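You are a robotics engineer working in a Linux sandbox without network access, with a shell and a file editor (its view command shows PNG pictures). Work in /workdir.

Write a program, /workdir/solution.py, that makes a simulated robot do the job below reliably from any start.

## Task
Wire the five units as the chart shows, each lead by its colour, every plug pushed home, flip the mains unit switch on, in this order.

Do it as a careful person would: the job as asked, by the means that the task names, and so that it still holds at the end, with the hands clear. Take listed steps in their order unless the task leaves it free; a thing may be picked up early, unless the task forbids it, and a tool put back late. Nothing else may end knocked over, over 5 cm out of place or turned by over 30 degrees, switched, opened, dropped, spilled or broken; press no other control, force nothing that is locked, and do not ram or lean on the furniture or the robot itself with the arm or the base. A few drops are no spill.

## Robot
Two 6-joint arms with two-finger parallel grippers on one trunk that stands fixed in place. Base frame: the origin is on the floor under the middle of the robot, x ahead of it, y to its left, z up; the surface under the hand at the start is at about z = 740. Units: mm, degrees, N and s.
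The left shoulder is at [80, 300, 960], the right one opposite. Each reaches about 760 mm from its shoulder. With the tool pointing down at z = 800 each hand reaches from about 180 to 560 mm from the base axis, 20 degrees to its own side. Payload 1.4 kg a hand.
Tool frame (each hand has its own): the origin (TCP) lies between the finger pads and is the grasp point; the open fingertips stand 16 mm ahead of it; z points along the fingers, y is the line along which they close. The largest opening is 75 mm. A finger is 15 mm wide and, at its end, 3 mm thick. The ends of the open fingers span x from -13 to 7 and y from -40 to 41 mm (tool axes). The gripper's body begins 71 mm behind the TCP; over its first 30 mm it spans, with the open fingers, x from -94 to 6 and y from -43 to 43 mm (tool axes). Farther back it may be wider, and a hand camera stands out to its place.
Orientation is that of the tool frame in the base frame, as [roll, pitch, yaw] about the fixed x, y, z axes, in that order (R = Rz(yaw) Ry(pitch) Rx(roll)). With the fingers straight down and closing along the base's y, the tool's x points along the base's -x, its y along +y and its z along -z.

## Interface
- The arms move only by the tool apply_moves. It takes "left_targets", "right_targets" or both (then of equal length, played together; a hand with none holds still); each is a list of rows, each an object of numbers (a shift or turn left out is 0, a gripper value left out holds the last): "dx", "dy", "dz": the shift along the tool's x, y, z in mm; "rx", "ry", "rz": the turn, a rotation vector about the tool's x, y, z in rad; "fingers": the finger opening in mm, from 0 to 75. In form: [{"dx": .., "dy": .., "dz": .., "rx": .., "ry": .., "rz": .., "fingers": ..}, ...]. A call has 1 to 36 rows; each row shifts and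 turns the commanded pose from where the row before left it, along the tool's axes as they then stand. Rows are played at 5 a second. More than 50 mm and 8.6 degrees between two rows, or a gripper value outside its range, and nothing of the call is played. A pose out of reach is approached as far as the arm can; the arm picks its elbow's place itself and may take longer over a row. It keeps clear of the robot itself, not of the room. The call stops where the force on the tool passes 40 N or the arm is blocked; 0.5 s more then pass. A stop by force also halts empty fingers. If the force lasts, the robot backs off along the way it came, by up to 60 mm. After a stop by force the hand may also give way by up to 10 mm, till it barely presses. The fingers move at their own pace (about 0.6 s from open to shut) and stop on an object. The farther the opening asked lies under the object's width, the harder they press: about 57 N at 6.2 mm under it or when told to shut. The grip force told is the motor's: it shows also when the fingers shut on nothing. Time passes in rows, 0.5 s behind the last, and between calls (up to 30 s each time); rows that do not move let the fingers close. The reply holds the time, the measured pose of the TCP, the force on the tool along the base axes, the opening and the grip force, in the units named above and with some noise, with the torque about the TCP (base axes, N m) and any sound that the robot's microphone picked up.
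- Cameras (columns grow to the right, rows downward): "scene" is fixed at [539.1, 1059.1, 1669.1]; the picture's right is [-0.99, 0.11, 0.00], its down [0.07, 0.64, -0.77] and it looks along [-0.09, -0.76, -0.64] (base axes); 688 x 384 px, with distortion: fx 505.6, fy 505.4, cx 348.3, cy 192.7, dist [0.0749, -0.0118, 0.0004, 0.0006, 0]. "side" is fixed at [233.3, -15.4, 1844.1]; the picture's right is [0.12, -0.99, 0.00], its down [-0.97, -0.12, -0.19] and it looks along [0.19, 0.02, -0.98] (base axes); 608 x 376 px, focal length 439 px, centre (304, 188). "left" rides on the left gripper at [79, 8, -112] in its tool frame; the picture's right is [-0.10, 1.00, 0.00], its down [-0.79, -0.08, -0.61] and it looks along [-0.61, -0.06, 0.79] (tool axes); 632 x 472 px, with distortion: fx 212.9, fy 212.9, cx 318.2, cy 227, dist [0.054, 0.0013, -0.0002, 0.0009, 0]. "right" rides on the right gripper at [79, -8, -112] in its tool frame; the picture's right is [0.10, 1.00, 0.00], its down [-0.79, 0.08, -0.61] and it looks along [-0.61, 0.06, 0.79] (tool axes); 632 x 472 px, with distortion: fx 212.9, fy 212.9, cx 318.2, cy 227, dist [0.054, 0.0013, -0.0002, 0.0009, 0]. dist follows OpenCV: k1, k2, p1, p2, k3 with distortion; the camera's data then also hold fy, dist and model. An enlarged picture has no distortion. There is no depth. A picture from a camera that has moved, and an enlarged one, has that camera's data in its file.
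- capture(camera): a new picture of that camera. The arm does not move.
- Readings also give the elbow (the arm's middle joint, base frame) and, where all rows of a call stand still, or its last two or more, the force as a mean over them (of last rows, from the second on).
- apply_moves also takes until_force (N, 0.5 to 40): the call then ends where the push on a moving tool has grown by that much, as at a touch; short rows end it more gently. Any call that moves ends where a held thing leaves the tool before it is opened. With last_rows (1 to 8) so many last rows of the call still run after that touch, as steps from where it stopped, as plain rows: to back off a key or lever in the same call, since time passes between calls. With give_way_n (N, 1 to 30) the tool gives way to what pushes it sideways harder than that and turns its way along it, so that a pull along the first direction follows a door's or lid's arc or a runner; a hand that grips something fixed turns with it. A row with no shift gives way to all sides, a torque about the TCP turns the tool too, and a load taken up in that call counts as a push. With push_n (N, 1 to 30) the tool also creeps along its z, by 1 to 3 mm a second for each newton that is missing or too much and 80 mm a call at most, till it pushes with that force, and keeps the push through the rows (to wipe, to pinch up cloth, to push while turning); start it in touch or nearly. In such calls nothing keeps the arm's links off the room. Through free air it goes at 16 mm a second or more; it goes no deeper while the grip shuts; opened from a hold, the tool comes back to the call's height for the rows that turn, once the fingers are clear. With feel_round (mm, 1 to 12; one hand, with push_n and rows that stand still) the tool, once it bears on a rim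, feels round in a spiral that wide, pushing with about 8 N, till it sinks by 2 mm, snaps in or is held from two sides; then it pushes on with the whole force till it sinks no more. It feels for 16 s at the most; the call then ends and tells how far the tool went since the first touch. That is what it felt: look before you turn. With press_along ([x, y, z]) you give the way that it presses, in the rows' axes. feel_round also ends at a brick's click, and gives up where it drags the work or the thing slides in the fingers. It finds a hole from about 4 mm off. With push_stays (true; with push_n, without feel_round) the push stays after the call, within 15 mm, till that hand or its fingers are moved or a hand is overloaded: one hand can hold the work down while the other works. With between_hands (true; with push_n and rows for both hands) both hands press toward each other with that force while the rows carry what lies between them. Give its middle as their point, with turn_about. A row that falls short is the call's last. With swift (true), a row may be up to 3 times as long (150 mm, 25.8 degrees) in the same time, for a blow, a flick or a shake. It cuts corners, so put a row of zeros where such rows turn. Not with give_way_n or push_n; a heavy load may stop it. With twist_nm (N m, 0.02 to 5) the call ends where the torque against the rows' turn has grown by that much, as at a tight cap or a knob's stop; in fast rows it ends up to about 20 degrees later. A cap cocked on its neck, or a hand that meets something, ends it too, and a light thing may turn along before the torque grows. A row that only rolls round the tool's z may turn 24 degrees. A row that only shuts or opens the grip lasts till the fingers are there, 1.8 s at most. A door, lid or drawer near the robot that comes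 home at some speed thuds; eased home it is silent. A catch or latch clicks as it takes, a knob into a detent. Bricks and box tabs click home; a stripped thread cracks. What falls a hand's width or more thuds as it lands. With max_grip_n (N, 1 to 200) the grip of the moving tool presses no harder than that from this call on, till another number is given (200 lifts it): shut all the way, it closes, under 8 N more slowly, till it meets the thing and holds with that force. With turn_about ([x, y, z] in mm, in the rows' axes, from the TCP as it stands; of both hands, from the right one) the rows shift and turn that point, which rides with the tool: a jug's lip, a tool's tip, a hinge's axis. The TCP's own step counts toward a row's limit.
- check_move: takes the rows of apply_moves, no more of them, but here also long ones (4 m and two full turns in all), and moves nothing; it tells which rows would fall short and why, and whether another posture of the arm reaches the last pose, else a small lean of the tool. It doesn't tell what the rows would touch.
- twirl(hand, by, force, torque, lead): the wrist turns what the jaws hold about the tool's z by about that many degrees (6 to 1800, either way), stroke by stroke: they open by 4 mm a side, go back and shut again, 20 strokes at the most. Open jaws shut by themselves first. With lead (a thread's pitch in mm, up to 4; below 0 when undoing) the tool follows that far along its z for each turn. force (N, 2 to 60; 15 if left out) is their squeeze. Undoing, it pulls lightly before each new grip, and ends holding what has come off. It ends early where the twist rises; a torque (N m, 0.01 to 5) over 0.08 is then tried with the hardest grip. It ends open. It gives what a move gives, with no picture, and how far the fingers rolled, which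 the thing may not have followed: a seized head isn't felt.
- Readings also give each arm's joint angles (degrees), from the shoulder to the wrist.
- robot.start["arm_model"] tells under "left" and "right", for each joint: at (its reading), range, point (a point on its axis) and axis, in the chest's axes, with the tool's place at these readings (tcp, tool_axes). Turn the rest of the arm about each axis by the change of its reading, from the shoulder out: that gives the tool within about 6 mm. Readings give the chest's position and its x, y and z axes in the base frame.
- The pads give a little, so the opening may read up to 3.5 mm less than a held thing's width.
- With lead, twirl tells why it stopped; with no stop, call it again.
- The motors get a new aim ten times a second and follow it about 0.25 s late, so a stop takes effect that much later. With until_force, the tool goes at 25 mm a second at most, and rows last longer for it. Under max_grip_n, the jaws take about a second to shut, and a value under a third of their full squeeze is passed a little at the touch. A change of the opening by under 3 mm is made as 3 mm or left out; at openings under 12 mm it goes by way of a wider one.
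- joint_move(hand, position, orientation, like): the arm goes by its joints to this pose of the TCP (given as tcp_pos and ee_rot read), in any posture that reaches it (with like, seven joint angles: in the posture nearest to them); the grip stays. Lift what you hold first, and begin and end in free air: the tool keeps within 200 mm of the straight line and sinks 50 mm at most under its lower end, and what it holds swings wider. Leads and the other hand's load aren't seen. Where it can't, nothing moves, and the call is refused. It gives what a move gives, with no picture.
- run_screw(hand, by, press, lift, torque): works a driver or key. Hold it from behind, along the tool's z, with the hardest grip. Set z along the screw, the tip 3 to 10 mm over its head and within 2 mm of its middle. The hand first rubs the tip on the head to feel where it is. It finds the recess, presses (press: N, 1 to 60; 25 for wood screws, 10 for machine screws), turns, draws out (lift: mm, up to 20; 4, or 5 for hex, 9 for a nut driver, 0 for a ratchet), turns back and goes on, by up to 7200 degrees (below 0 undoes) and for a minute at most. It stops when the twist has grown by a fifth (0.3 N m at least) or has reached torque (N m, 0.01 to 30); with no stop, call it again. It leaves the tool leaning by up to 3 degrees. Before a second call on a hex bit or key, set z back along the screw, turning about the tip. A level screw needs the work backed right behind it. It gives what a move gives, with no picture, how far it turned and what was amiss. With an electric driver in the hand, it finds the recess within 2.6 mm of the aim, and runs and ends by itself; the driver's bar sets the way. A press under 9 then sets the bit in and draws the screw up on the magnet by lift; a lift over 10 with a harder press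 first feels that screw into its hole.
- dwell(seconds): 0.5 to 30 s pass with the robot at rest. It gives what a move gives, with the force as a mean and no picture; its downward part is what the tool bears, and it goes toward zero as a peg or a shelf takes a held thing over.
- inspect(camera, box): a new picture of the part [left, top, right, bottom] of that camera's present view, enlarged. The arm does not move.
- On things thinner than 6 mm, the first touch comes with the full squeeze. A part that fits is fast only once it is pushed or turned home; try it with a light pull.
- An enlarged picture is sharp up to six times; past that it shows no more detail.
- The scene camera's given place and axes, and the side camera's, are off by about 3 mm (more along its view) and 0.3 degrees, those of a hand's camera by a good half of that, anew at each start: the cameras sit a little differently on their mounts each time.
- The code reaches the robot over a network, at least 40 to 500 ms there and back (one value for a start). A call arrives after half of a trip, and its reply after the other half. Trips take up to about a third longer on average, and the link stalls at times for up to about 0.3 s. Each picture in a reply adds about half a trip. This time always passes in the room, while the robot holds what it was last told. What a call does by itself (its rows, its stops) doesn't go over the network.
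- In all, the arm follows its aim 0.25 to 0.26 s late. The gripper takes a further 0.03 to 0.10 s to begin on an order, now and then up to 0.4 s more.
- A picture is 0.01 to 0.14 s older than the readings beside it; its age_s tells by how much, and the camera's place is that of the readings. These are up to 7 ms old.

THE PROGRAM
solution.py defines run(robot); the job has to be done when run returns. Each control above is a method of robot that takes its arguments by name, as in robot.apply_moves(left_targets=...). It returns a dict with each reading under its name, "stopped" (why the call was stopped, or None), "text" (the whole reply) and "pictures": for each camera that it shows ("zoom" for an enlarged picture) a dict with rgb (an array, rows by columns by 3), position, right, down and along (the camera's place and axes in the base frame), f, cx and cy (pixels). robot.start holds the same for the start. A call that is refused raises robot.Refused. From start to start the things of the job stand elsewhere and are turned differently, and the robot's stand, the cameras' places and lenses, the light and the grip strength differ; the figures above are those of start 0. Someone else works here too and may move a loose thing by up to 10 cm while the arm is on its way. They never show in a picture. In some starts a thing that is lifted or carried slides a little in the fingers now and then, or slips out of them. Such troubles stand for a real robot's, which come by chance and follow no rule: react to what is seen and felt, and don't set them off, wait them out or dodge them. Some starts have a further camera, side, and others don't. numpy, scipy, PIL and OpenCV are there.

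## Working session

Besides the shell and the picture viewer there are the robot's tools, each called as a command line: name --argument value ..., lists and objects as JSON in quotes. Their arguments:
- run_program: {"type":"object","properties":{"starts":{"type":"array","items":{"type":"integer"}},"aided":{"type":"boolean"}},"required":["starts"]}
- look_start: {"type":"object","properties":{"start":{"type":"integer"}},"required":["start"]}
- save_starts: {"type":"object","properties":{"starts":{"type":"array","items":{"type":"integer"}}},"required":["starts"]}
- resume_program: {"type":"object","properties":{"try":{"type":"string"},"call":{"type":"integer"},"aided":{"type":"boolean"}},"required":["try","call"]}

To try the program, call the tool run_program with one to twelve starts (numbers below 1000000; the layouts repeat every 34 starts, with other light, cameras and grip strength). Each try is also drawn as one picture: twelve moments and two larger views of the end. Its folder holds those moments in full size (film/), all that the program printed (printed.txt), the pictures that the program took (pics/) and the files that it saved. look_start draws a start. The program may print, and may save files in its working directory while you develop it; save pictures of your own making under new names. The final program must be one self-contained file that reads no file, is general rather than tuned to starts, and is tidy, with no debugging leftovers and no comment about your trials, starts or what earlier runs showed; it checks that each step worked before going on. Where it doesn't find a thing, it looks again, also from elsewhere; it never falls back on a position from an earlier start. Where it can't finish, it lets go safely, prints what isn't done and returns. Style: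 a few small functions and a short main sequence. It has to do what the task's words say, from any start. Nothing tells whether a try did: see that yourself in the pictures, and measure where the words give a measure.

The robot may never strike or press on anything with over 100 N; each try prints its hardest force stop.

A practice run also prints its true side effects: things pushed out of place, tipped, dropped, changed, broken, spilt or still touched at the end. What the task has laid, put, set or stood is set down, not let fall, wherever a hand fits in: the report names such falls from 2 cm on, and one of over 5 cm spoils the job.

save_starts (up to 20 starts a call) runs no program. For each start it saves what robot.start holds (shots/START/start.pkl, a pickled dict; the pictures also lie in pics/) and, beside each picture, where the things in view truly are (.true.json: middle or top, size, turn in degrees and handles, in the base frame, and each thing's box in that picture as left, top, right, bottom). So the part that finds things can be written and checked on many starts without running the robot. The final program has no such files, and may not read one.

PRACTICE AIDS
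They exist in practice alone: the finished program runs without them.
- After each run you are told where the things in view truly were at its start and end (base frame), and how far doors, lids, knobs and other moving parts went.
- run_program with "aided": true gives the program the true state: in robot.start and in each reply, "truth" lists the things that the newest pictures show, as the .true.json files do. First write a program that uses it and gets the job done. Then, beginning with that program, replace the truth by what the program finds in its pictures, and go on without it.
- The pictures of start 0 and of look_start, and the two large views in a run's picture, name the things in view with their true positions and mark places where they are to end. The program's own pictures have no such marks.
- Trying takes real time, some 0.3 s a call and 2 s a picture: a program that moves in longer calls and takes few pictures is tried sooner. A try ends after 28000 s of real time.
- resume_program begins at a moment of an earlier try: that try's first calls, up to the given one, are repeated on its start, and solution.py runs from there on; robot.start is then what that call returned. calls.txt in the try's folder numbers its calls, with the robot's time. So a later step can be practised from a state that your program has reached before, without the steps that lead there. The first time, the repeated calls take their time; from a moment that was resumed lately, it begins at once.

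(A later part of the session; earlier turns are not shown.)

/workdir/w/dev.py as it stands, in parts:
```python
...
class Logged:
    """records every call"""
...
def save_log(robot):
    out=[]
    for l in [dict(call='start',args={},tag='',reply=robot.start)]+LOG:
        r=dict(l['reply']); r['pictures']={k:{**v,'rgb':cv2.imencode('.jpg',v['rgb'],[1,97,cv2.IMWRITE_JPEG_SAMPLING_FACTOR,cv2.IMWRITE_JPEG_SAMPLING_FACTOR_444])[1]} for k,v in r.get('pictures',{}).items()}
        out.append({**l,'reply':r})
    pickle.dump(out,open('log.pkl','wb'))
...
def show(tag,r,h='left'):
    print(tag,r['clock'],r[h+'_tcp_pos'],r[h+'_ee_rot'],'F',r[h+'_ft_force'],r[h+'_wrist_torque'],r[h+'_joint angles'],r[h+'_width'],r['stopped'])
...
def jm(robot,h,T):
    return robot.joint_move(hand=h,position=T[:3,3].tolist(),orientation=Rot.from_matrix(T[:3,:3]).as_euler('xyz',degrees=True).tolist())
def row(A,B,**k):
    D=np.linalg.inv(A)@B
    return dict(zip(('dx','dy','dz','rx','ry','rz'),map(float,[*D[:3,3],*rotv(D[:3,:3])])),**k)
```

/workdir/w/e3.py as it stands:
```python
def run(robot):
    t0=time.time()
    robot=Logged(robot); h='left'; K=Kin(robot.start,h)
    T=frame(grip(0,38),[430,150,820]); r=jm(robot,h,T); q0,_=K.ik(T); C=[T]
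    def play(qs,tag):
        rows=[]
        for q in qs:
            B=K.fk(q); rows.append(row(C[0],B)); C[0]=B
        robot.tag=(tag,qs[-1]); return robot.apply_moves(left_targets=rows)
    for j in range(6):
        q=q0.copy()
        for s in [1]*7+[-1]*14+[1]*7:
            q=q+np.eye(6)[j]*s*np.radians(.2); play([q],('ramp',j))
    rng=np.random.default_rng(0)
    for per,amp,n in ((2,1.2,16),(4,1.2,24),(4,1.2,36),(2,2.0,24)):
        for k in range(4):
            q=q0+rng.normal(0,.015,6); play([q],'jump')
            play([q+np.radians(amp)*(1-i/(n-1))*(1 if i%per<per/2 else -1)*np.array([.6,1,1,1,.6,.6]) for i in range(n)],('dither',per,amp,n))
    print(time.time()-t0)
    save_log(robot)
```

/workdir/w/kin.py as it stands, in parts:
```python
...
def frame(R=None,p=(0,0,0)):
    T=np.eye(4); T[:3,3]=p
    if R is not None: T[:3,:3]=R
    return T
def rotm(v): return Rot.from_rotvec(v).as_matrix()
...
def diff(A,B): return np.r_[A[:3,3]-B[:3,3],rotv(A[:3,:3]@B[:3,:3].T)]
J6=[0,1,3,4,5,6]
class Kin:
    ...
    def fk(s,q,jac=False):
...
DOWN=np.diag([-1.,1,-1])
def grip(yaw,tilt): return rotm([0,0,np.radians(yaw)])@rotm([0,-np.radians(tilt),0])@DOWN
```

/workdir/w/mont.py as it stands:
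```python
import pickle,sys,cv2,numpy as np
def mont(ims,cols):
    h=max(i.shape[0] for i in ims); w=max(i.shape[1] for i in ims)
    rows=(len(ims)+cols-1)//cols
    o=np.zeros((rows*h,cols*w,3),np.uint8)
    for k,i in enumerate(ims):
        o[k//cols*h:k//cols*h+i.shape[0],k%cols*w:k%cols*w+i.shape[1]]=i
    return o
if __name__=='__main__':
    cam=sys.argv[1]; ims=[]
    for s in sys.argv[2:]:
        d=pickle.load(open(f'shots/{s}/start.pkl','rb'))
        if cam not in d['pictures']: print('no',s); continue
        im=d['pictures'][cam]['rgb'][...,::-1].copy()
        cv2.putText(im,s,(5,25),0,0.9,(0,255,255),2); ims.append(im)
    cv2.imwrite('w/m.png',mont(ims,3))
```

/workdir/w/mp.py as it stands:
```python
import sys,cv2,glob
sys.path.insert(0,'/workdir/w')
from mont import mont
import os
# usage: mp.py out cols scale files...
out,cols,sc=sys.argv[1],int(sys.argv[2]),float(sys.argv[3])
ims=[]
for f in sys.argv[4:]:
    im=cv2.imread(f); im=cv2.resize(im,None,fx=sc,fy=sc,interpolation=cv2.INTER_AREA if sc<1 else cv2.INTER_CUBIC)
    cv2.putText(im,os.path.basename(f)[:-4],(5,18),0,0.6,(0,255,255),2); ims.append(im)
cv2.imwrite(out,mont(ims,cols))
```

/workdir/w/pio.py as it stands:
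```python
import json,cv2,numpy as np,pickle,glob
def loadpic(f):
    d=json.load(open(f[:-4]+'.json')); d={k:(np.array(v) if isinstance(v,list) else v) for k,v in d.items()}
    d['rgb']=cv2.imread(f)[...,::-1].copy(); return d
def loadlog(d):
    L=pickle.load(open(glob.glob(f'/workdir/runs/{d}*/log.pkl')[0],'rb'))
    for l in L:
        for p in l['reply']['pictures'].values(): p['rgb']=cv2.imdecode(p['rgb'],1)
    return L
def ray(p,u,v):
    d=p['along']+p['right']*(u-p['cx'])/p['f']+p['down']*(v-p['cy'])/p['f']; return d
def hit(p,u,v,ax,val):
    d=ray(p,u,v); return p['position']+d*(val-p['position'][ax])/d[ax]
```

run_program --starts '[1]'

```text
start 1: the program crashed; ended at 217 s after 195 calls; force stops 0; side effects: none; picture: runs/006_start1/film.png
truly, at the start (base frame, mm): yellow lead middle [459.0, 217.0, 744.0]; yellow plug middle [475.0, 330.0, 747.0], turned -8.0 degrees; yellow plug middle [444.0, 105.0, 747.0], turned 172.0 degrees; green lead middle [453.0, -217.0, 744.0]; green plug middle [480.0, -88.0, 747.0], turned -12.0 degrees; green plug middle [427.0, -345.0, 747.0], turned 168.0 degrees; white lead middle [389.0, 169.0, 743.0]; white plug middle [373.0, 303.0, 747.0], turned 7.0 degrees; white plug middle [405.0, 36.0, 747.0], turned -173.0 degrees; red lead middle [300.0, -89.0, 743.0]; red plug middle [275.0, 43.0, 747.0], turned 11.0 degrees; red plug middle [324.0, -222.0, 747.0], turned -169.0 degrees; blue lead middle [369.0, 67.0, 743.0]; blue plug middle [328.0, 240.0, 747.0], turned 13.0 degrees; blue plug middle [410.0, -107.0, 747.0], turned -167.0 degrees; mains unit switch middle [573.0, 49.0, 828.0], slid to 0.0 (shut 0.0, open 18.0)
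truly, at the end (base frame, mm): yellow lead middle [459.0, 217.0, 744.0]; yellow plug middle [475.0, 330.0, 747.0], turned -8.0 degrees; yellow plug middle [444.0, 105.0, 747.0], turned 172.0 degrees; green lead middle [453.0, -217.0, 744.0]; green plug middle [480.0, -88.0, 747.0], turned -12.0 degrees; green plug middle [427.0, -345.0, 747.0], turned 168.0 degrees; white lead middle [389.0, 169.0, 743.0]; white plug middle [373.0, 303.0, 747.0], turned 7.0 degrees; white plug middle [405.0, 36.0, 747.0], turned -173.0 degrees; red lead middle [300.0, -89.0, 743.0]; red plug middle [275.0, 43.0, 747.0], turned 11.0 degrees; red plug middle [324.0, -222.0, 747.0], turned -169.0 degrees; blue lead middle [369.0, 67.0, 743.0]; blue plug middle [328.0, 240.0, 747.0], turned 13.0 degrees; blue plug middle [410.0, -107.0, 747.0], turned -167.0 degrees; mains unit switch middle [573.0, 49.0, 828.0], slid to 0.0 (shut 0.0, open 18.0)
truly, parts that move: mains unit switch slides from 0 (shut) to 18 (open) mm: 0 at the start, 0 to 0 on the way, 0 at the end
Traceback (most recent call last):
  File "solution.py", line 83, in run
    play([q+np.radians(amp)*(1-i/(n-1))*(1 if i%per<per/2 else -1)*np.array([.6,1,1,1,.6,.6]) for i in range(n)],('dither',per,amp,n))
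    ~~~~^^^^^^^^^^^^^^^^^^^^^^^^^^^^^^^^^^^^^^^^^^^^^^^^^^^^^^^^^^^^^^^^^^^^^^^^^^^^^^^^^^^^^^^^^^^^^^^^^^^^^^^^^^^^^^^^^^^^^^^^^^^^^^
  File "solution.py", line 74, in play
    robot.tag=(tag,qs[-1]); return robot.apply_moves(left_targets=rows)
                                   ~~~~~~~~~~~~~~~~~^^^^^^^^^^^^^^^^^^^
  File "solution.py", line 45, in f
    r=getattr(s.r,n)(**k)
Refused: row 2 steps farther than a row can; nothing moved
```

```bash
cd /workdir; cat > w/t.py <<'E'
from vis0 import *
L=loadlog('006'); st=L[0]['reply']; K=Kin(st,'left')
def pose(r,h): return frame(Rot.from_euler('xyz',r[h+'_ee_rot'],degrees=True).as_matrix(),r[h+'_tcp_pos'])
D=[]
for l in L[2:]:
    r=l['reply']; q=np.radians(r['left_joint angles'])[J6]; T,J,_=K.fk(q,True)
    tau=J.T@np.r_[np.array(r['left_ft_force'])/1000,r['left_wrist_torque']]
    D.append((l['tag'][0],l['tag'][1],q,tau))
for j in range(6):
    d=[x for x in D if x[0]==('ramp',j)]
    e=np.array([np.degrees(x[1]-x[2])[j] for x in d]); t=np.array([x[3][j] for x in d])
    print(j,'e',e); print('  q',np.round([np.degrees(x[2]-d[0][2])[j] for x in d],1)); print('  tau',t,np.polyfit(np.radians(e),t,1))
for x in D:
    if x[0][0]!='ramp': print(x[0],np.degrees(x[1]-x[2]),diff(K.fk(x[2]),K.fk(x[1]))[:3])
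E
python3 w/t.py
```

```text
Traceback (most recent call last):
  File "/workdir/w/t.py", line 2, in <module>
    L=loadlog('006'); st=L[0]['reply']; K=Kin(st,'left')
  File "/workdir/w/pio.py", line 6, in loadlog
    L=pickle.load(open(glob.glob(f'/workdir/runs/{d}*/log.pkl')[0],'rb'))
                       ~~~~~~~~~~~~~~~~~~~~~~~~~~~~~~~~~~~~~~~~^^^
IndexError: list index out of range
```

```bash
cd /workdir; cat >> w/dev.py <<'E'
def run(robot):
    robot=Logged(robot); t0=time.time()
    try: main(robot)
    finally: save_log(robot); print('real',round(time.time()-t0))
E
sed -i 's/^def run(robot):/def main(robot):/; s/    robot=Logged(robot); h=/    h=/; /save_log/d; s/(2,2.0,24)/(6,1.0,36)/' w/e3.py; (echo "import cv2"; cat w/kin.py w/dev.py w/e3.py) > solution.py
```

```text
(no output)
```

run_program --starts '[1]'

```text
start 1: the program ran to its end; ended at 250 s after 201 calls; force stops 0; side effects: none; picture: runs/007_start1/film.png
truly, at the start (base frame, mm): yellow lead middle [459.0, 217.0, 744.0]; yellow plug middle [475.0, 330.0, 747.0], turned -8.0 degrees; yellow plug middle [444.0, 105.0, 747.0], turned 172.0 degrees; green lead middle [453.0, -217.0, 744.0]; green plug middle [480.0, -88.0, 747.0], turned -12.0 degrees; green plug middle [427.0, -345.0, 747.0], turned 168.0 degrees; white lead middle [389.0, 169.0, 743.0]; white plug middle [373.0, 303.0, 747.0], turned 7.0 degrees; white plug middle [405.0, 36.0, 747.0], turned -173.0 degrees; red lead middle [300.0, -89.0, 743.0]; red plug middle [275.0, 43.0, 747.0], turned 11.0 degrees; red plug middle [324.0, -222.0, 747.0], turned -169.0 degrees; blue lead middle [369.0, 67.0, 743.0]; blue plug middle [328.0, 240.0, 747.0], turned 13.0 degrees; blue plug middle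 [410.0, -107.0, 747.0], turned -167.0 degrees; mains unit switch middle [573.0, 49.0, 828.0], slid to 0.0 (shut 0.0, open 18.0)
truly, at the end (base frame, mm): yellow lead middle [459.0, 217.0, 744.0]; yellow plug middle [475.0, 330.0, 747.0], turned -8.0 degrees; yellow plug middle [444.0, 105.0, 747.0], turned 172.0 degrees; green lead middle [453.0, -217.0, 744.0]; green plug middle [480.0, -88.0, 747.0], turned -12.0 degrees; green plug middle [427.0, -345.0, 747.0], turned 168.0 degrees; white lead middle [389.0, 169.0, 743.0]; white plug middle [373.0, 303.0, 747.0], turned 7.0 degrees; white plug middle [405.0, 36.0, 747.0], turned -173.0 degrees; red lead middle [300.0, -89.0, 743.0]; red plug middle [275.0, 43.0, 747.0], turned 11.0 degrees; red plug middle [324.0, -222.0, 747.0], turned -169.0 degrees; blue lead middle [369.0, 67.0, 743.0]; blue plug middle [328.0, 240.0, 747.0], turned 13.0 degrees; blue plug middle [410.0, -107.0, 747.0], turned -167.0 degrees; mains unit switch middle [573.0, 49.0, 828.0], slid to 0.0 (shut 0.0, open 18.0)
truly, parts that move: mains unit switch slides from 0 (shut) to 18 (open) mm: 0 at the start, 0 to 0 on the way, 0 at the end
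148.52030682563782
real 149
```

```bash
cd /workdir; sed -i "s/'006'/'007'/; s/print('  tau',t,/print('  tau',t[::3],/" w/t.py; python3 w/t.py
```

```text
0 e [ 0.15  0.25  0.25  0.35  0.35  0.45  0.35  0.25  0.05  0.05 -0.15 -0.15 -0.15 -0.05 -0.15 -0.15 -0.15 -0.15 -0.05 -0.15 -0.15  0.05  0.15  0.25  0.35  0.55  0.45  0.45]
  q [ 0.   0.1  0.3  0.4  0.6  0.7  1.   0.9  0.9  0.7  0.7  0.5  0.3  0.  -0.1 -0.3 -0.5 -0.7 -1.  -1.1 -1.3 -1.3 -1.2 -1.1 -1.  -1.  -0.7 -0.5]
  tau [ 0.27  0.38 -0.54  0.28 -0.21  0.33  0.13  0.43 -0.16 -0.22] [-44.82   0.14]
1 e [-0.51 -0.31 -0.11  0.09  0.29  0.49  0.49  0.19  0.09 -0.11 -0.31 -0.51 -0.71 -0.91 -0.91 -1.11 -1.21 -1.11 -1.21 -1.11 -1.11 -0.81 -0.61 -0.41 -0.21 -0.11  0.09  0.29]
  q [ 0.   0.   0.   0.   0.   0.   0.2  0.3  0.2  0.2  0.2  0.2  0.2  0.2  0.   0.  -0.1 -0.4 -0.5 -0.8 -1.  -1.1 -1.1 -1.1 -1.1 -1.  -1.  -1. ]
  tau [-0.12 -0.48 -0.32  0.28  0.64  0.37  0.41  0.1  -0.17 -0.24] [-31.43  -0.06]
2 e [ 0.24  0.44  0.44  0.34  0.44  0.34  0.54  0.34  0.04 -0.06 -0.26 -0.36 -0.36 -0.16 -0.16 -0.36 -0.46 -0.56 -0.16 -0.36 -0.36 -0.16  0.04  0.14  0.24  0.24  0.24  0.44]
  q [ 0.   0.   0.2  0.5  0.6  0.9  0.9  0.9  1.   0.9  0.9  0.8  0.6  0.2  0.   0.  -0.1 -0.2 -0.8 -0.8 -1.  -1.  -1.  -0.9 -0.8 -0.6 -0.4 -0.4]
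  tau [-0.75  0.36 -0.22  0.44  0.06  1.1   0.77 -0.62 -0.34 -0.51] [-81.76  -0.01]
3 e [-0.   0.2  0.3 -0.   0.2  0.4 -0.  -0.2 -0.4 -0.7 -0.2 -0.4 -0.6 -0.4 -0.6 -0.8 -0.8 -1.  -1.  -1.2 -0.8 -0.5 -0.3 -0.1 -0.1  0.1 -0.   0.2]
  q [ 0.   0.   0.1  0.6  0.6  0.6  1.2  1.2  1.2  1.3  0.6  0.6  0.6  0.2  0.2  0.2  0.   0.  -0.2 -0.2 -0.8 -0.9 -0.9 -0.9 -0.7 -0.7 -0.4 -0.4]
  tau [-0.07 -0.07  0.12  0.61 -0.01  0.14  0.61 -0.    0.22  0.07] [-20.46  -0.16]
4 e [ 0.12  0.32  0.52  0.62  0.12  0.32  0.52  0.32  0.12  0.12 -0.08 -0.28 -0.28 -0.48 -0.48 -0.28 -0.48 -0.48 -0.28 -0.48 -0.48 -0.28 -0.08  0.12  0.02  0.22  0.32  0.52]
  q [ 0.   0.   0.   0.1  0.8  0.8  0.8  0.8  0.8  0.6  0.6  0.6  0.4  0.4  0.2 -0.2 -0.2 -0.4 -0.8 -0.8 -1.  -1.  -1.  -1.  -0.7 -0.7 -0.6 -0.6]
  tau [-0.05 -0.07 -0.05 -0.01 -0.24  0.29 -0.03  0.2  -0.06  0.04] [-4.94  0.01]
5 e [ 0.01  0.31  0.31  0.51  0.61  0.81  0.31  0.21  0.01 -0.19 -0.39 -0.29 -0.49 -0.49 -0.49 -0.79 -0.59 -0.89 -0.29 -0.49 -0.69 -0.39 -0.19 -0.09  0.11  0.31  0.21  0.51]
  q [ 0.  -0.1  0.1  0.1  0.2  0.2  0.9  0.8  0.8  0.8  0.8  0.5  0.5  0.3  0.1  0.2 -0.2 -0.1 -0.9 -0.9 -0.9 -1.  -1.  -0.9 -0.9 -0.9 -0.6 -0.7]
  tau [ 0.   -0.03 -0.04 -0.01  0.05  0.07  0.11  0.05  0.   -0.05] [-5.36  0.01]
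jump [ 0.16  0.18  0.49  0.09 -0.15  0.42] [ 4.25 -0.1   3.87]
('dither', 2, 1.2, 16) [ 0.06  0.18 -0.21 -0.11  0.05  0.12] [-1.16  0.95 -0.09]
jump [ 0.37  0.91 -0.56 -0.89 -0.02 -0.16] [-3.38  4.63  1.54]
('dither', 2, 1.2, 16) [-0.13  0.01 -0.26 -0.09 -0.12 -0.26] [-2.11  0.28 -1.41]
jump [-0.35 -0.69 -0.63 -0.13 -0.05 -0.37] [-6.61  0.22 -8.14]
('dither', 2, 1.2, 16) [-0.05  0.11 -0.13 -0.33 -0.15  0.03] [-1.68  0.91 -0.54]
jump [ 0.31  0.99  0.53  0.37 -0.16  0.21] [ 7.69 -0.84  9.84]
('dither', 2, 1.2, 16) [-0.09  0.19 -0.17 -0.33 -0.16  0.01] [-1.83  0.71 -0.08]
jump [ 0.13 -0.43 -0.7  -0.49  0.02 -0.21] [-6.48  4.1  -7.31]
('dither', 4, 1.2, 24) [ 0.03  0.17 -0.4  -0.29  0.02 -0.11] [-2.95  1.59 -1.45]
jump [-0.22 -0.09  0.1   0.36  0.3   0.01] [ 0.85 -3.02  0.48]
('dither', 4, 1.2, 24) [-0.02  0.11 -0.3  -0.04  0.1  -0.09] [-1.83  0.37 -0.86]
jump [ 0.09  0.18  0.01  0.28 -0.37  0.41] [2.08 1.15 1.86]
('dither', 4, 1.2, 24) [-0.11  0.28 -0.49 -0.12 -0.07 -0.09] [-2.99  0.77 -0.74]
jump [ 0.11  1.06 -0.73 -0.27  0.27  0.09] [-2.99  1.6   2.71]
('dither', 4, 1.2, 24) [ 0.01  0.26 -0.53  0.03  0.17 -0.01] [-2.7   0.92 -0.93]
jump [ 0.3   0.72 -0.45 -0.44 -0.49 -0.83] [-1.26  3.95  1.94]
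('dither', 4, 1.2, 36) [ 0.1   0.32 -0.55 -0.24  0.11 -0.03] [-3.29  2.14 -1.08]
jump [-0.16 -0.47 -0.49  0.9  -0.3  -0.46] [-1.1  -0.05 -3.78]
('dither', 4, 1.2, 36) [ 0.04  0.33 -0.19 -0.    0.1  -0.06] [-0.42  0.17  1.18]
jump [ 0.38 -0.51  0.13 -0.43  0.4   0.08] [-1.24  2.25 -3.57]
('dither', 4, 1.2, 36) [-0.02  0.39 -0.37 -0.13  0.1  -0.02] [-1.98  0.46  0.41]
jump [ 0.31  1.03 -0.72 -0.9  -0.04  0.29] [-4.16  4.97  1.6 ]
('dither', 4, 1.2, 36) [ 0.01  0.23 -0.12 -0.4   0.06 -0.21] [-1.55  0.56  0.19]
jump [-0.19 -0.94  0.41 -0.14 -0.15  0.11] [-0.43 -0.63 -4.27]
('dither', 6, 1.0, 36) [ 0.01  0.26 -0.19 -0.14  0.15 -0.19] [-1.18  0.1   0.43]
jump [-0.31  0.91 -0.3  -0.45  0.19 -0.73] [-2.26 -2.4   3.66]
('dither', 6, 1.0, 36) [-0.01  0.11 -0.2  -0.05 -0.01 -0.23] [-1.13  0.36 -0.29]
jump [-0.35 -0.76  0.14 -0.09 -0.13  0.26] [-1.99 -1.04 -4.34]
('dither', 6, 1.0, 36) [ 0.05  0.24 -0.16 -0.29  0.07 -0.04] [-1.4   0.82  0.23]
jump [ 0.1   0.95 -0.53 -1.23  0.13 -0.61] [-5.22  2.49  1.37]
('dither', 6, 1.0, 36) [ 0.    0.05 -0.03 -0.43  0.03 -0.21] [-1.6   0.57 -0.63]
```

```bash
cd /workdir; cat > w/e4.py <<'E'
def main(robot):
    truth=robot.start['truth']; KK={h:Kin(robot.start,h) for h in('left','right')}; C=[None]
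    def line(h,T,step=15,extra={},**k):
        d=diff(T,C[0]); n=int(max(np.linalg.norm(d[:3])/step,np.linalg.norm(d[3:])/.1))+1; A=C[0]; rows=[]
        for i in range(1,n+1):
            B=frame(rotm(d[3:]*i/n)@A[:3,:3],A[:3,3]+d[:3]*i/n); rows.append(row(C[0],B,**k)); C[0]=B
        return robot.apply_moves(**{h+'_targets':rows},**extra)
    def zoom(h,P,half):
        p=robot.capture(camera=h)['pictures'][h] if h not in W else W[h]
        W[h]=p; Tt=pose(last[0],h); c=(Tt@np.r_[P,1])[:3]
        return c
    for name,h,sel,pin in(('blue','left',-1,13),('green','right',1,30),('red','right',1,10),('white','left',-1,10),('yellow','left',-1,14)):
        t=[t for t in truth if t['name']==name+' plug' and np.cos(np.radians(t['yaw']))*sel>0][0]
        P=frame(rotm([0,0,np.radians(t['yaw']+90)]),t['centre'])@frame(None,[t['size'][2]/2-pin,0,0]); G=P@frame(grip(0,38),[-21,0,10])
        up=lambda z,x=0:P@frame(grip(0,38),[-21+x,0,10+z])
        robot.tag=(name,'above'); jm(robot,h,up(110)); C[0]=up(110)
        r=line(h,up(35),fingers=40); show(name,r,h)
        def pics(u,v,half=53):
            robot.capture(camera=h); robot.inspect(camera=h,box=[u-half,v-half*3//4,u+half,v+half*3//4])
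        pics(318,160,70)
        robot.tag=(name,'down'); r=line(h,up(12)); r=line(h,up(-8),step=3); show('down',r,h); pics(318,200)
        robot.tag=(name,'shut'); r=robot.apply_moves(**{h+'_targets':[dict(fingers=0)]}); show('shut',r,h); print(r[h+'_grip_force'])
        robot.tag=(name,'up'); r=line(h,up(45)); show('up',r,h); pics(318,200); print([t for t in r['truth'] if t['name']==name+' plug'])
        if name!='yellow':
            line(h,up(-3),step=5); line(h,up(-3),fingers=35); line(h,up(110)); jm(robot,h,frame(DOWN,[400,300 if h=='left' else -300,900]))
    S=frame(None,[526,234,780]); at=lambda x,z=0:S@frame(grip(0,38),[-21-14+x,0,10+z])
    robot.tag=('yellow','front'); r=line(h,at(-30,15)); r=line(h,at(-15)); show('front',r,h); pics(318,200,100); pics(318,200)
    r=line(h,at(-15,14)); K=KK[h]
    for x in list(range(-10,45,5))+list(range(35,-20,-10)):
        robot.tag=('press',at(x,14)); line(h,at(x,14)); r=robot.apply_moves(left_targets=[{}]*3); show(x,r,h)
        if x in(0,20,40): robot.capture(camera=h)
E
(echo "import cv2"; cat w/kin.py w/dev.py w/e4.py) > solution.py
```

```text
(no output)
```

run_program --starts '[0]' --aided true

```text
start 0: the program ran to its end; ended at 120 s after 120 calls; force stops 0; side effects: yellow lead b is still touched; picture: runs/008_start0/film.png
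truly, at the start (base frame, mm): yellow lead middle [439.0, 217.0, 744.0]; yellow plug middle [424.0, 330.0, 747.0], turned 8.0 degrees; yellow plug middle [454.0, 105.0, 747.0], turned -172.0 degrees; green lead middle [457.0, -172.0, 744.0]; green plug middle [455.0, -41.0, 747.0], turned 1.0 degrees; green plug middle [459.0, -303.0, 747.0], turned -179.0 degrees; white lead middle [425.0, 263.0, 743.0]; white plug middle [434.0, 397.0, 747.0], turned -4.0 degrees; white plug middle [416.0, 128.0, 747.0], turned 176.0 degrees; red lead middle [356.0, -87.0, 743.0]; red plug middle [412.0, 35.0, 747.0], turned -25.0 degrees; red plug middle [299.0, -210.0, 747.0], turned 155.0 degrees; blue lead middle [267.0, 116.0, 743.0]; blue plug middle [243.0, 293.0, 747.0], turned 8.0 degrees; blue plug middle [290.0, -60.0, 747.0], turned -172.0 degrees; mains unit switch middle [573.0, 49.0, 828.0], slid to 0.0 (shut 0.0, open 18.0)
truly, at the end (base frame, mm): yellow lead middle [399.0, 276.0, 766.0]; yellow plug middle [376.0, 379.0, 747.0], turned -8.0 degrees; yellow plug middle [481.0, 236.0, 792.0], turned -89.0 degrees; green lead middle [454.0, -172.0, 744.0]; green plug middle [455.0, -41.0, 747.0], turned -1.0 degrees; green plug middle [459.0, -303.0, 747.0], turned -176.0 degrees; white lead middle [422.0, 259.0, 743.0]; white plug middle [434.0, 393.0, 747.0], turned -6.0 degrees; white plug middle [418.0, 125.0, 747.0], turned -179.0 degrees; red lead middle [353.0, -85.0, 743.0]; red plug middle [412.0, 36.0, 747.0], turned -27.0 degrees; red plug middle [300.0, -208.0, 747.0], turned 158.0 degrees; blue lead middle [261.0, 114.0, 743.0]; blue plug middle [244.0, 292.0, 747.0], turned 4.0 degrees; blue plug middle [287.0, -62.0, 747.0], turned -170.0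 degrees; mains unit switch middle [573.0, 49.0, 828.0], slid to 0.0 (shut 0.0, open 18.0)
truly, parts that move: mains unit switch slides from 0 (shut) to 18 (open) mm: 0 at the start, 0 to 0 on the way, 0 at the end
 [10.9, 26.8, 0.0, 125.4, -9.0, 96.0, 8.2] 12.7 None
-10 86.0 [476.9, 232.6, 796.1] [-179.7, 37.4, 179.6] F [-0.6, -0.6, -0.8] [-0.04, -0.04, -0.04] [10.7, 26.5, 0.0, 123.4, -7.0, 96.0, 8.2] 12.7 None
-5 88.2 [484.7, 231.4, 802.2] [-179.6, 38.2, 179.8] F [-1.8, -0.5, -0.4] [-0.01, -0.08, -0.03] [10.6, 26.6, 0.0, 121.9, -6.3, 96.0, 8.2] 12.7 None
0 90.3 [490.9, 232.5, 806.3] [-179.7, 38.5, 180.0] F [-2.1, -0.4, -0.2] [-0.03, -0.05, -0.02] [10.4, 26.8, 0.0, 120.4, -5.3, 96.1, 8.2] 12.7 None
5 92.5 [494.5, 231.9, 804.9] [-179.8, 38.1, 180.0] F [-3.9, 0.4, 0.7] [-0.01, -0.14, 0.03] [10.4, 27.8, 0.0, 119.0, -4.5, 96.1, 8.2] 12.7 None
10 94.6 [494.6, 232.0, 801.2] [-180.0, 37.1, 179.8] F [-5.2, 0.9, 0.6] [0.01, -0.07, 0.01] [10.4, 28.7, 0.0, 118.0, -3.3, 96.1, 8.2] 12.7 None
15 96.6 [495.0, 232.5, 799.4] [179.8, 36.0, 179.7] F [-5.6, 0.0, 1.3] [0.03, -0.12, 0.04] [10.3, 29.4, 0.0, 116.7, -1.7, 96.1, 8.1] 12.7 None
20 98.7 [495.2, 232.6, 796.5] [179.5, 34.9, 179.6] F [-6.1, -0.4, 1.8] [0.03, -0.16, 0.04] [10.3, 30.3, 0.0, 115.5, -0.3, 96.1, 8.1] 12.7 None
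25 100.9 [495.5, 232.4, 794.8] [179.4, 34.1, 179.5] F [-6.5, -0.6, 1.9] [0.0, -0.12, 0.06] [10.3, 30.9, 0.0, 114.5, 0.9, 96.1, 8.1] 12.7 None
30 102.9 [495.9, 232.9, 792.7] [179.3, 33.0, 179.3] F [-8.0, -0.9, 1.8] [0.02, -0.15, 0.02] [10.1, 31.7, 0.0, 113.3, 2.5, 95.8, 7.9] 12.7 None
35 105.0 [495.9, 232.9, 790.4] [179.2, 32.1, 179.2] F [-8.1, 0.0, 2.6] [0.01, -0.07, 0.04] [10.1, 32.4, 0.0, 112.2, 3.7, 95.7, 7.9] 12.7 None
40 107.0 [496.5, 232.7, 788.6] [179.0, 31.0, 179.1] F [-9.3, 0.5, 2.1] [0.04, -0.1, 0.09] [10.1, 33.2, 0.0, 110.9, 5.3, 95.7, 7.9] 12.7 None
35 109.2 [496.3, 232.8, 788.6] [179.1, 31.0, 179.1] F [-3.7, -0.6, 2.1] [0.0, 0.11, 0.02] [10.1, 33.2, 0.0, 111.0, 5.2, 95.6, 7.9] 12.7 None
25 111.3 [495.9, 233.0, 785.4] [179.4, 32.9, 179.3] F [1.9, -0.8, -2.3] [0.02, 0.15, 0.01] [10.1, 32.7, 0.0, 113.6, 1.2, 95.6, 7.9] 12.7 None
15 113.3 [495.0, 232.8, 791.0] [179.8, 34.9, 179.5] F [2.3, -0.9, -1.7] [-0.06, 0.09, -0.02] [10.1, 31.1, 0.0, 115.9, -1.4, 95.7, 7.9] 12.7 None
5 115.4 [491.9, 232.7, 795.2] [179.9, 36.4, 179.5] F [3.3, -0.6, -0.9] [-0.01, 0.09, 0.0] [10.3, 29.4, 0.0, 118.3, -3.6, 95.9, 7.9] 12.7 None
-5 117.4 [482.6, 234.0, 795.2] [179.8, 36.5, 179.5] F [3.0, 0.2, -0.8] [-0.01, 0.09, -0.05] [10.4, 27.9, 0.0, 120.9, -4.8, 96.1, 8.0] 12.7 None
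-15 119.5 [471.7, 235.2, 796.8] [179.8, 36.5, 179.5] F [2.1, 0.0, -1.0] [0.03, 0.09, -0.05] [10.6, 25.8, 0.0, 123.8, -5.6, 96.2, 8.1] 12.7 None
real 144
```

```bash
cd /workdir; head -26 runs/008_start0/printed.txt | cut -c1-330 | sed "s/'size': \[[^]]*\], //g; s/'name': //g; s/'foot_top_z': //g"; f=($(ls runs/008_start0/pics/*zoom.png)); python3 w/mp.py w/m2.png 4 0.75 ${f[0]} ${f[1]} ${f[2]} ${f[5]} ${f[6]} ${f[8]} ${f[11]} ${f[14]} ${f[15]} ${f[16]} $(ls runs/008_start0/pics/*left.png | tail -3 | sed -n '1p;3p')
```

```text
blue 3.2 [290.5, -52.9, 798.8] [179.6, 38.5, 98.1] F [-0.5, -1.4, 1.6] [0.12, 0.04, 0.06] [52.4, 26.8, 0.0, 122.0, -3.7, 72.6, -23.8] 40.1 None
down 6.8 [290.1, -53.0, 756.3] [179.7, 38.5, 98.1] F [-1.5, 0.9, 5.0] [0.08, 0.08, 0.02] [52.4, 34.2, 0.0, 123.4, -12.4, 72.4, -23.9] 40.1 None
shut 8.1 [287.5, -54.6, 756.2] [-179.4, 38.9, 98.2] F [-1.8, 0.6, 2.8] [0.02, 0.08, -0.02] [52.4, 34.3, 0.0, 123.4, -12.5, 71.5, -23.8] 14.2 None
56.8
up 9.6 [283.3, -49.5, 790.6] [-178.7, 37.3, 98.6] F [1.1, 0.9, -3.2] [-0.12, 0.03, 0.0] [52.6, 27.7, 0.0, 122.3, -3.1, 71.8, -23.8] 14.2 None
[{'blue plug', 'centre': [243.0, 294.0, 747.0], 'yaw': 9.0, 'tilt': 90, [740.0, 754.0]}, {'blue plug', 'centre': [283.0, -56.0, 781.0], 'yaw': -170.0, 'tilt': 89, [773.0, 788.0]}]
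green 20.2 [457.7, -57.7, 798.8] [-179.3, 37.8, -88.8] F [-3.3, -0.2, 1.7] [-0.07, 0.02, -0.03] [23.8, 41.6, 0.0, 93.1, 27.9, 55.9, -61.7] 40.1 None
down 23.6 [457.5, -57.5, 756.3] [-179.6, 37.7, -89.1] F [-2.1, -0.7, 3.8] [-0.09, 0.01, 0.03] [23.9, 47.1, 0.0, 94.4, 21.3, 55.9, -61.7] 39.8 None
shut 25.2 [458.2, -57.3, 756.3] [-179.5, 38.1, -88.7] F [-1.4, -0.5, 3.6] [-0.04, 0.05, -0.02] [23.7, 47.2, 0.0, 94.4, 21.2, 55.4, -62.0] 12.7 None
56.8
up 26.6 [449.4, -60.4, 791.4] [178.4, 37.4, -89.9] F [1.0, 0.1, -2.8] [0.03, -0.03, -0.01] [23.8, 42.2, 0.0, 93.6, 28.8, 55.4, -62.1] 12.7 None
[{'green plug', 'centre': [447.0, -45.0, 781.0], 'yaw': 0.0, 'tilt': 89, [773.0, 789.0]}, {'green plug', 'centre': [459.0, -303.0, 747.0], 'yaw': -177.0, 'tilt': 90, [740.0, 754.0]}]
red 37.3 [409.7, 30.1, 797.4] [-179.6, 38.4, -114.8] F [-2.4, -2.0, 1.6] [0.0, 0.05, -0.01] [40.0, 36.5, 0.0, 105.8, 2.0, 75.0, -20.2] 39.6 None
down 40.7 [409.5, 31.9, 757.2] [-179.6, 38.4, -114.7] F [-2.5, -1.4, 4.8] [-0.07, 0.03, -0.02] [40.2, 42.5, 0.0, 106.8, -5.0, 75.1, -20.2] 39.6 None
shut 42.1 [410.5, 31.3, 757.5] [-179.5, 38.4, -114.7] F [-1.9, -1.4, 4.0] [-0.07, 0.05, -0.02] [40.1, 42.5, 0.0, 106.7, -5.0, 75.1, -20.2] 12.7 None
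57.2
up 43.5 [405.8, 26.5, 791.8] [179.5, 36.7, -115.3] F [-1.0, -0.7, -2.3] [0.05, -0.02, -0.03] [39.9, 37.1, 0.0, 105.5, 3.5, 75.1, -20.3] 12.7 None
[{'red plug', 'centre': [406.0, 31.0, 780.0], 'yaw': -26.0, 'tilt': 88, [772.0, 788.0]}, {'red plug', 'centre': [298.0, -213.0, 747.0], 'yaw': 157.0, 'tilt': 90, [740.0, 754.0]}]
white 54.1 [421.4, 136.8, 798.0] [179.4, 37.6, 85.9] F [-0.4, 0.5, 1.6] [0.07, 0.04, 0.03] [14.8, 33.0, 0.0, 107.7, 30.3, 53.3, -76.0] 40.1 None
down 57.5 [420.9, 137.3, 757.4] [179.2, 37.6, 85.9] F [2.1, 0.1, 4.7] [0.1, 0.19, 0.03] [14.8, 38.6, 0.0, 109.8, 22.5, 53.3, -76.0] 40.1 None
shut 58.9 [414.8, 137.0, 756.7] [-178.9, 37.9, 87.0] F [-1.0, 0.3, 5.4] [0.13, 0.11, 0.02] [14.8, 38.7, 0.0, 109.8, 23.7, 52.7, -76.0] 12.7 None
57.3
up 60.3 [412.9, 137.1, 793.0] [-178.5, 37.9, 87.2] F [-0.5, 0.1, -3.4] [-0.05, -0.04, 0.03] [14.9, 33.4, 0.0, 108.5, 30.8, 52.7, -76.0] 12.7 None
[{'white plug', 'centre': [434.0, 394.0, 747.0], 'yaw': -6.0, 'tilt': 90, [740.0, 754.0]}, {'white plug', 'centre': [411.0, 129.0, 782.0], 'yaw': 177.0, 'tilt': 90, [775.0, 789.0]}]
yellow 71.0 [455.9, 115.2, 798.3] [179.4, 38.0, 97.9] F [-0.1, 0.4, 1.5] [0.01, 0.08, 0.04] [17.0, 35.8, 0.0, 103.8, 21.5, 56.4, -59.1] 39.6 None
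down 74.4 [456.5, 115.9, 756.5] [179.2, 38.0, 97.8] F [-2.2, 1.4, 4.5] [0.05, 0.07, 0.01] [16.9, 41.6, 0.0, 105.5, 14.0, 56.4, -59.2] 39.8 None
```

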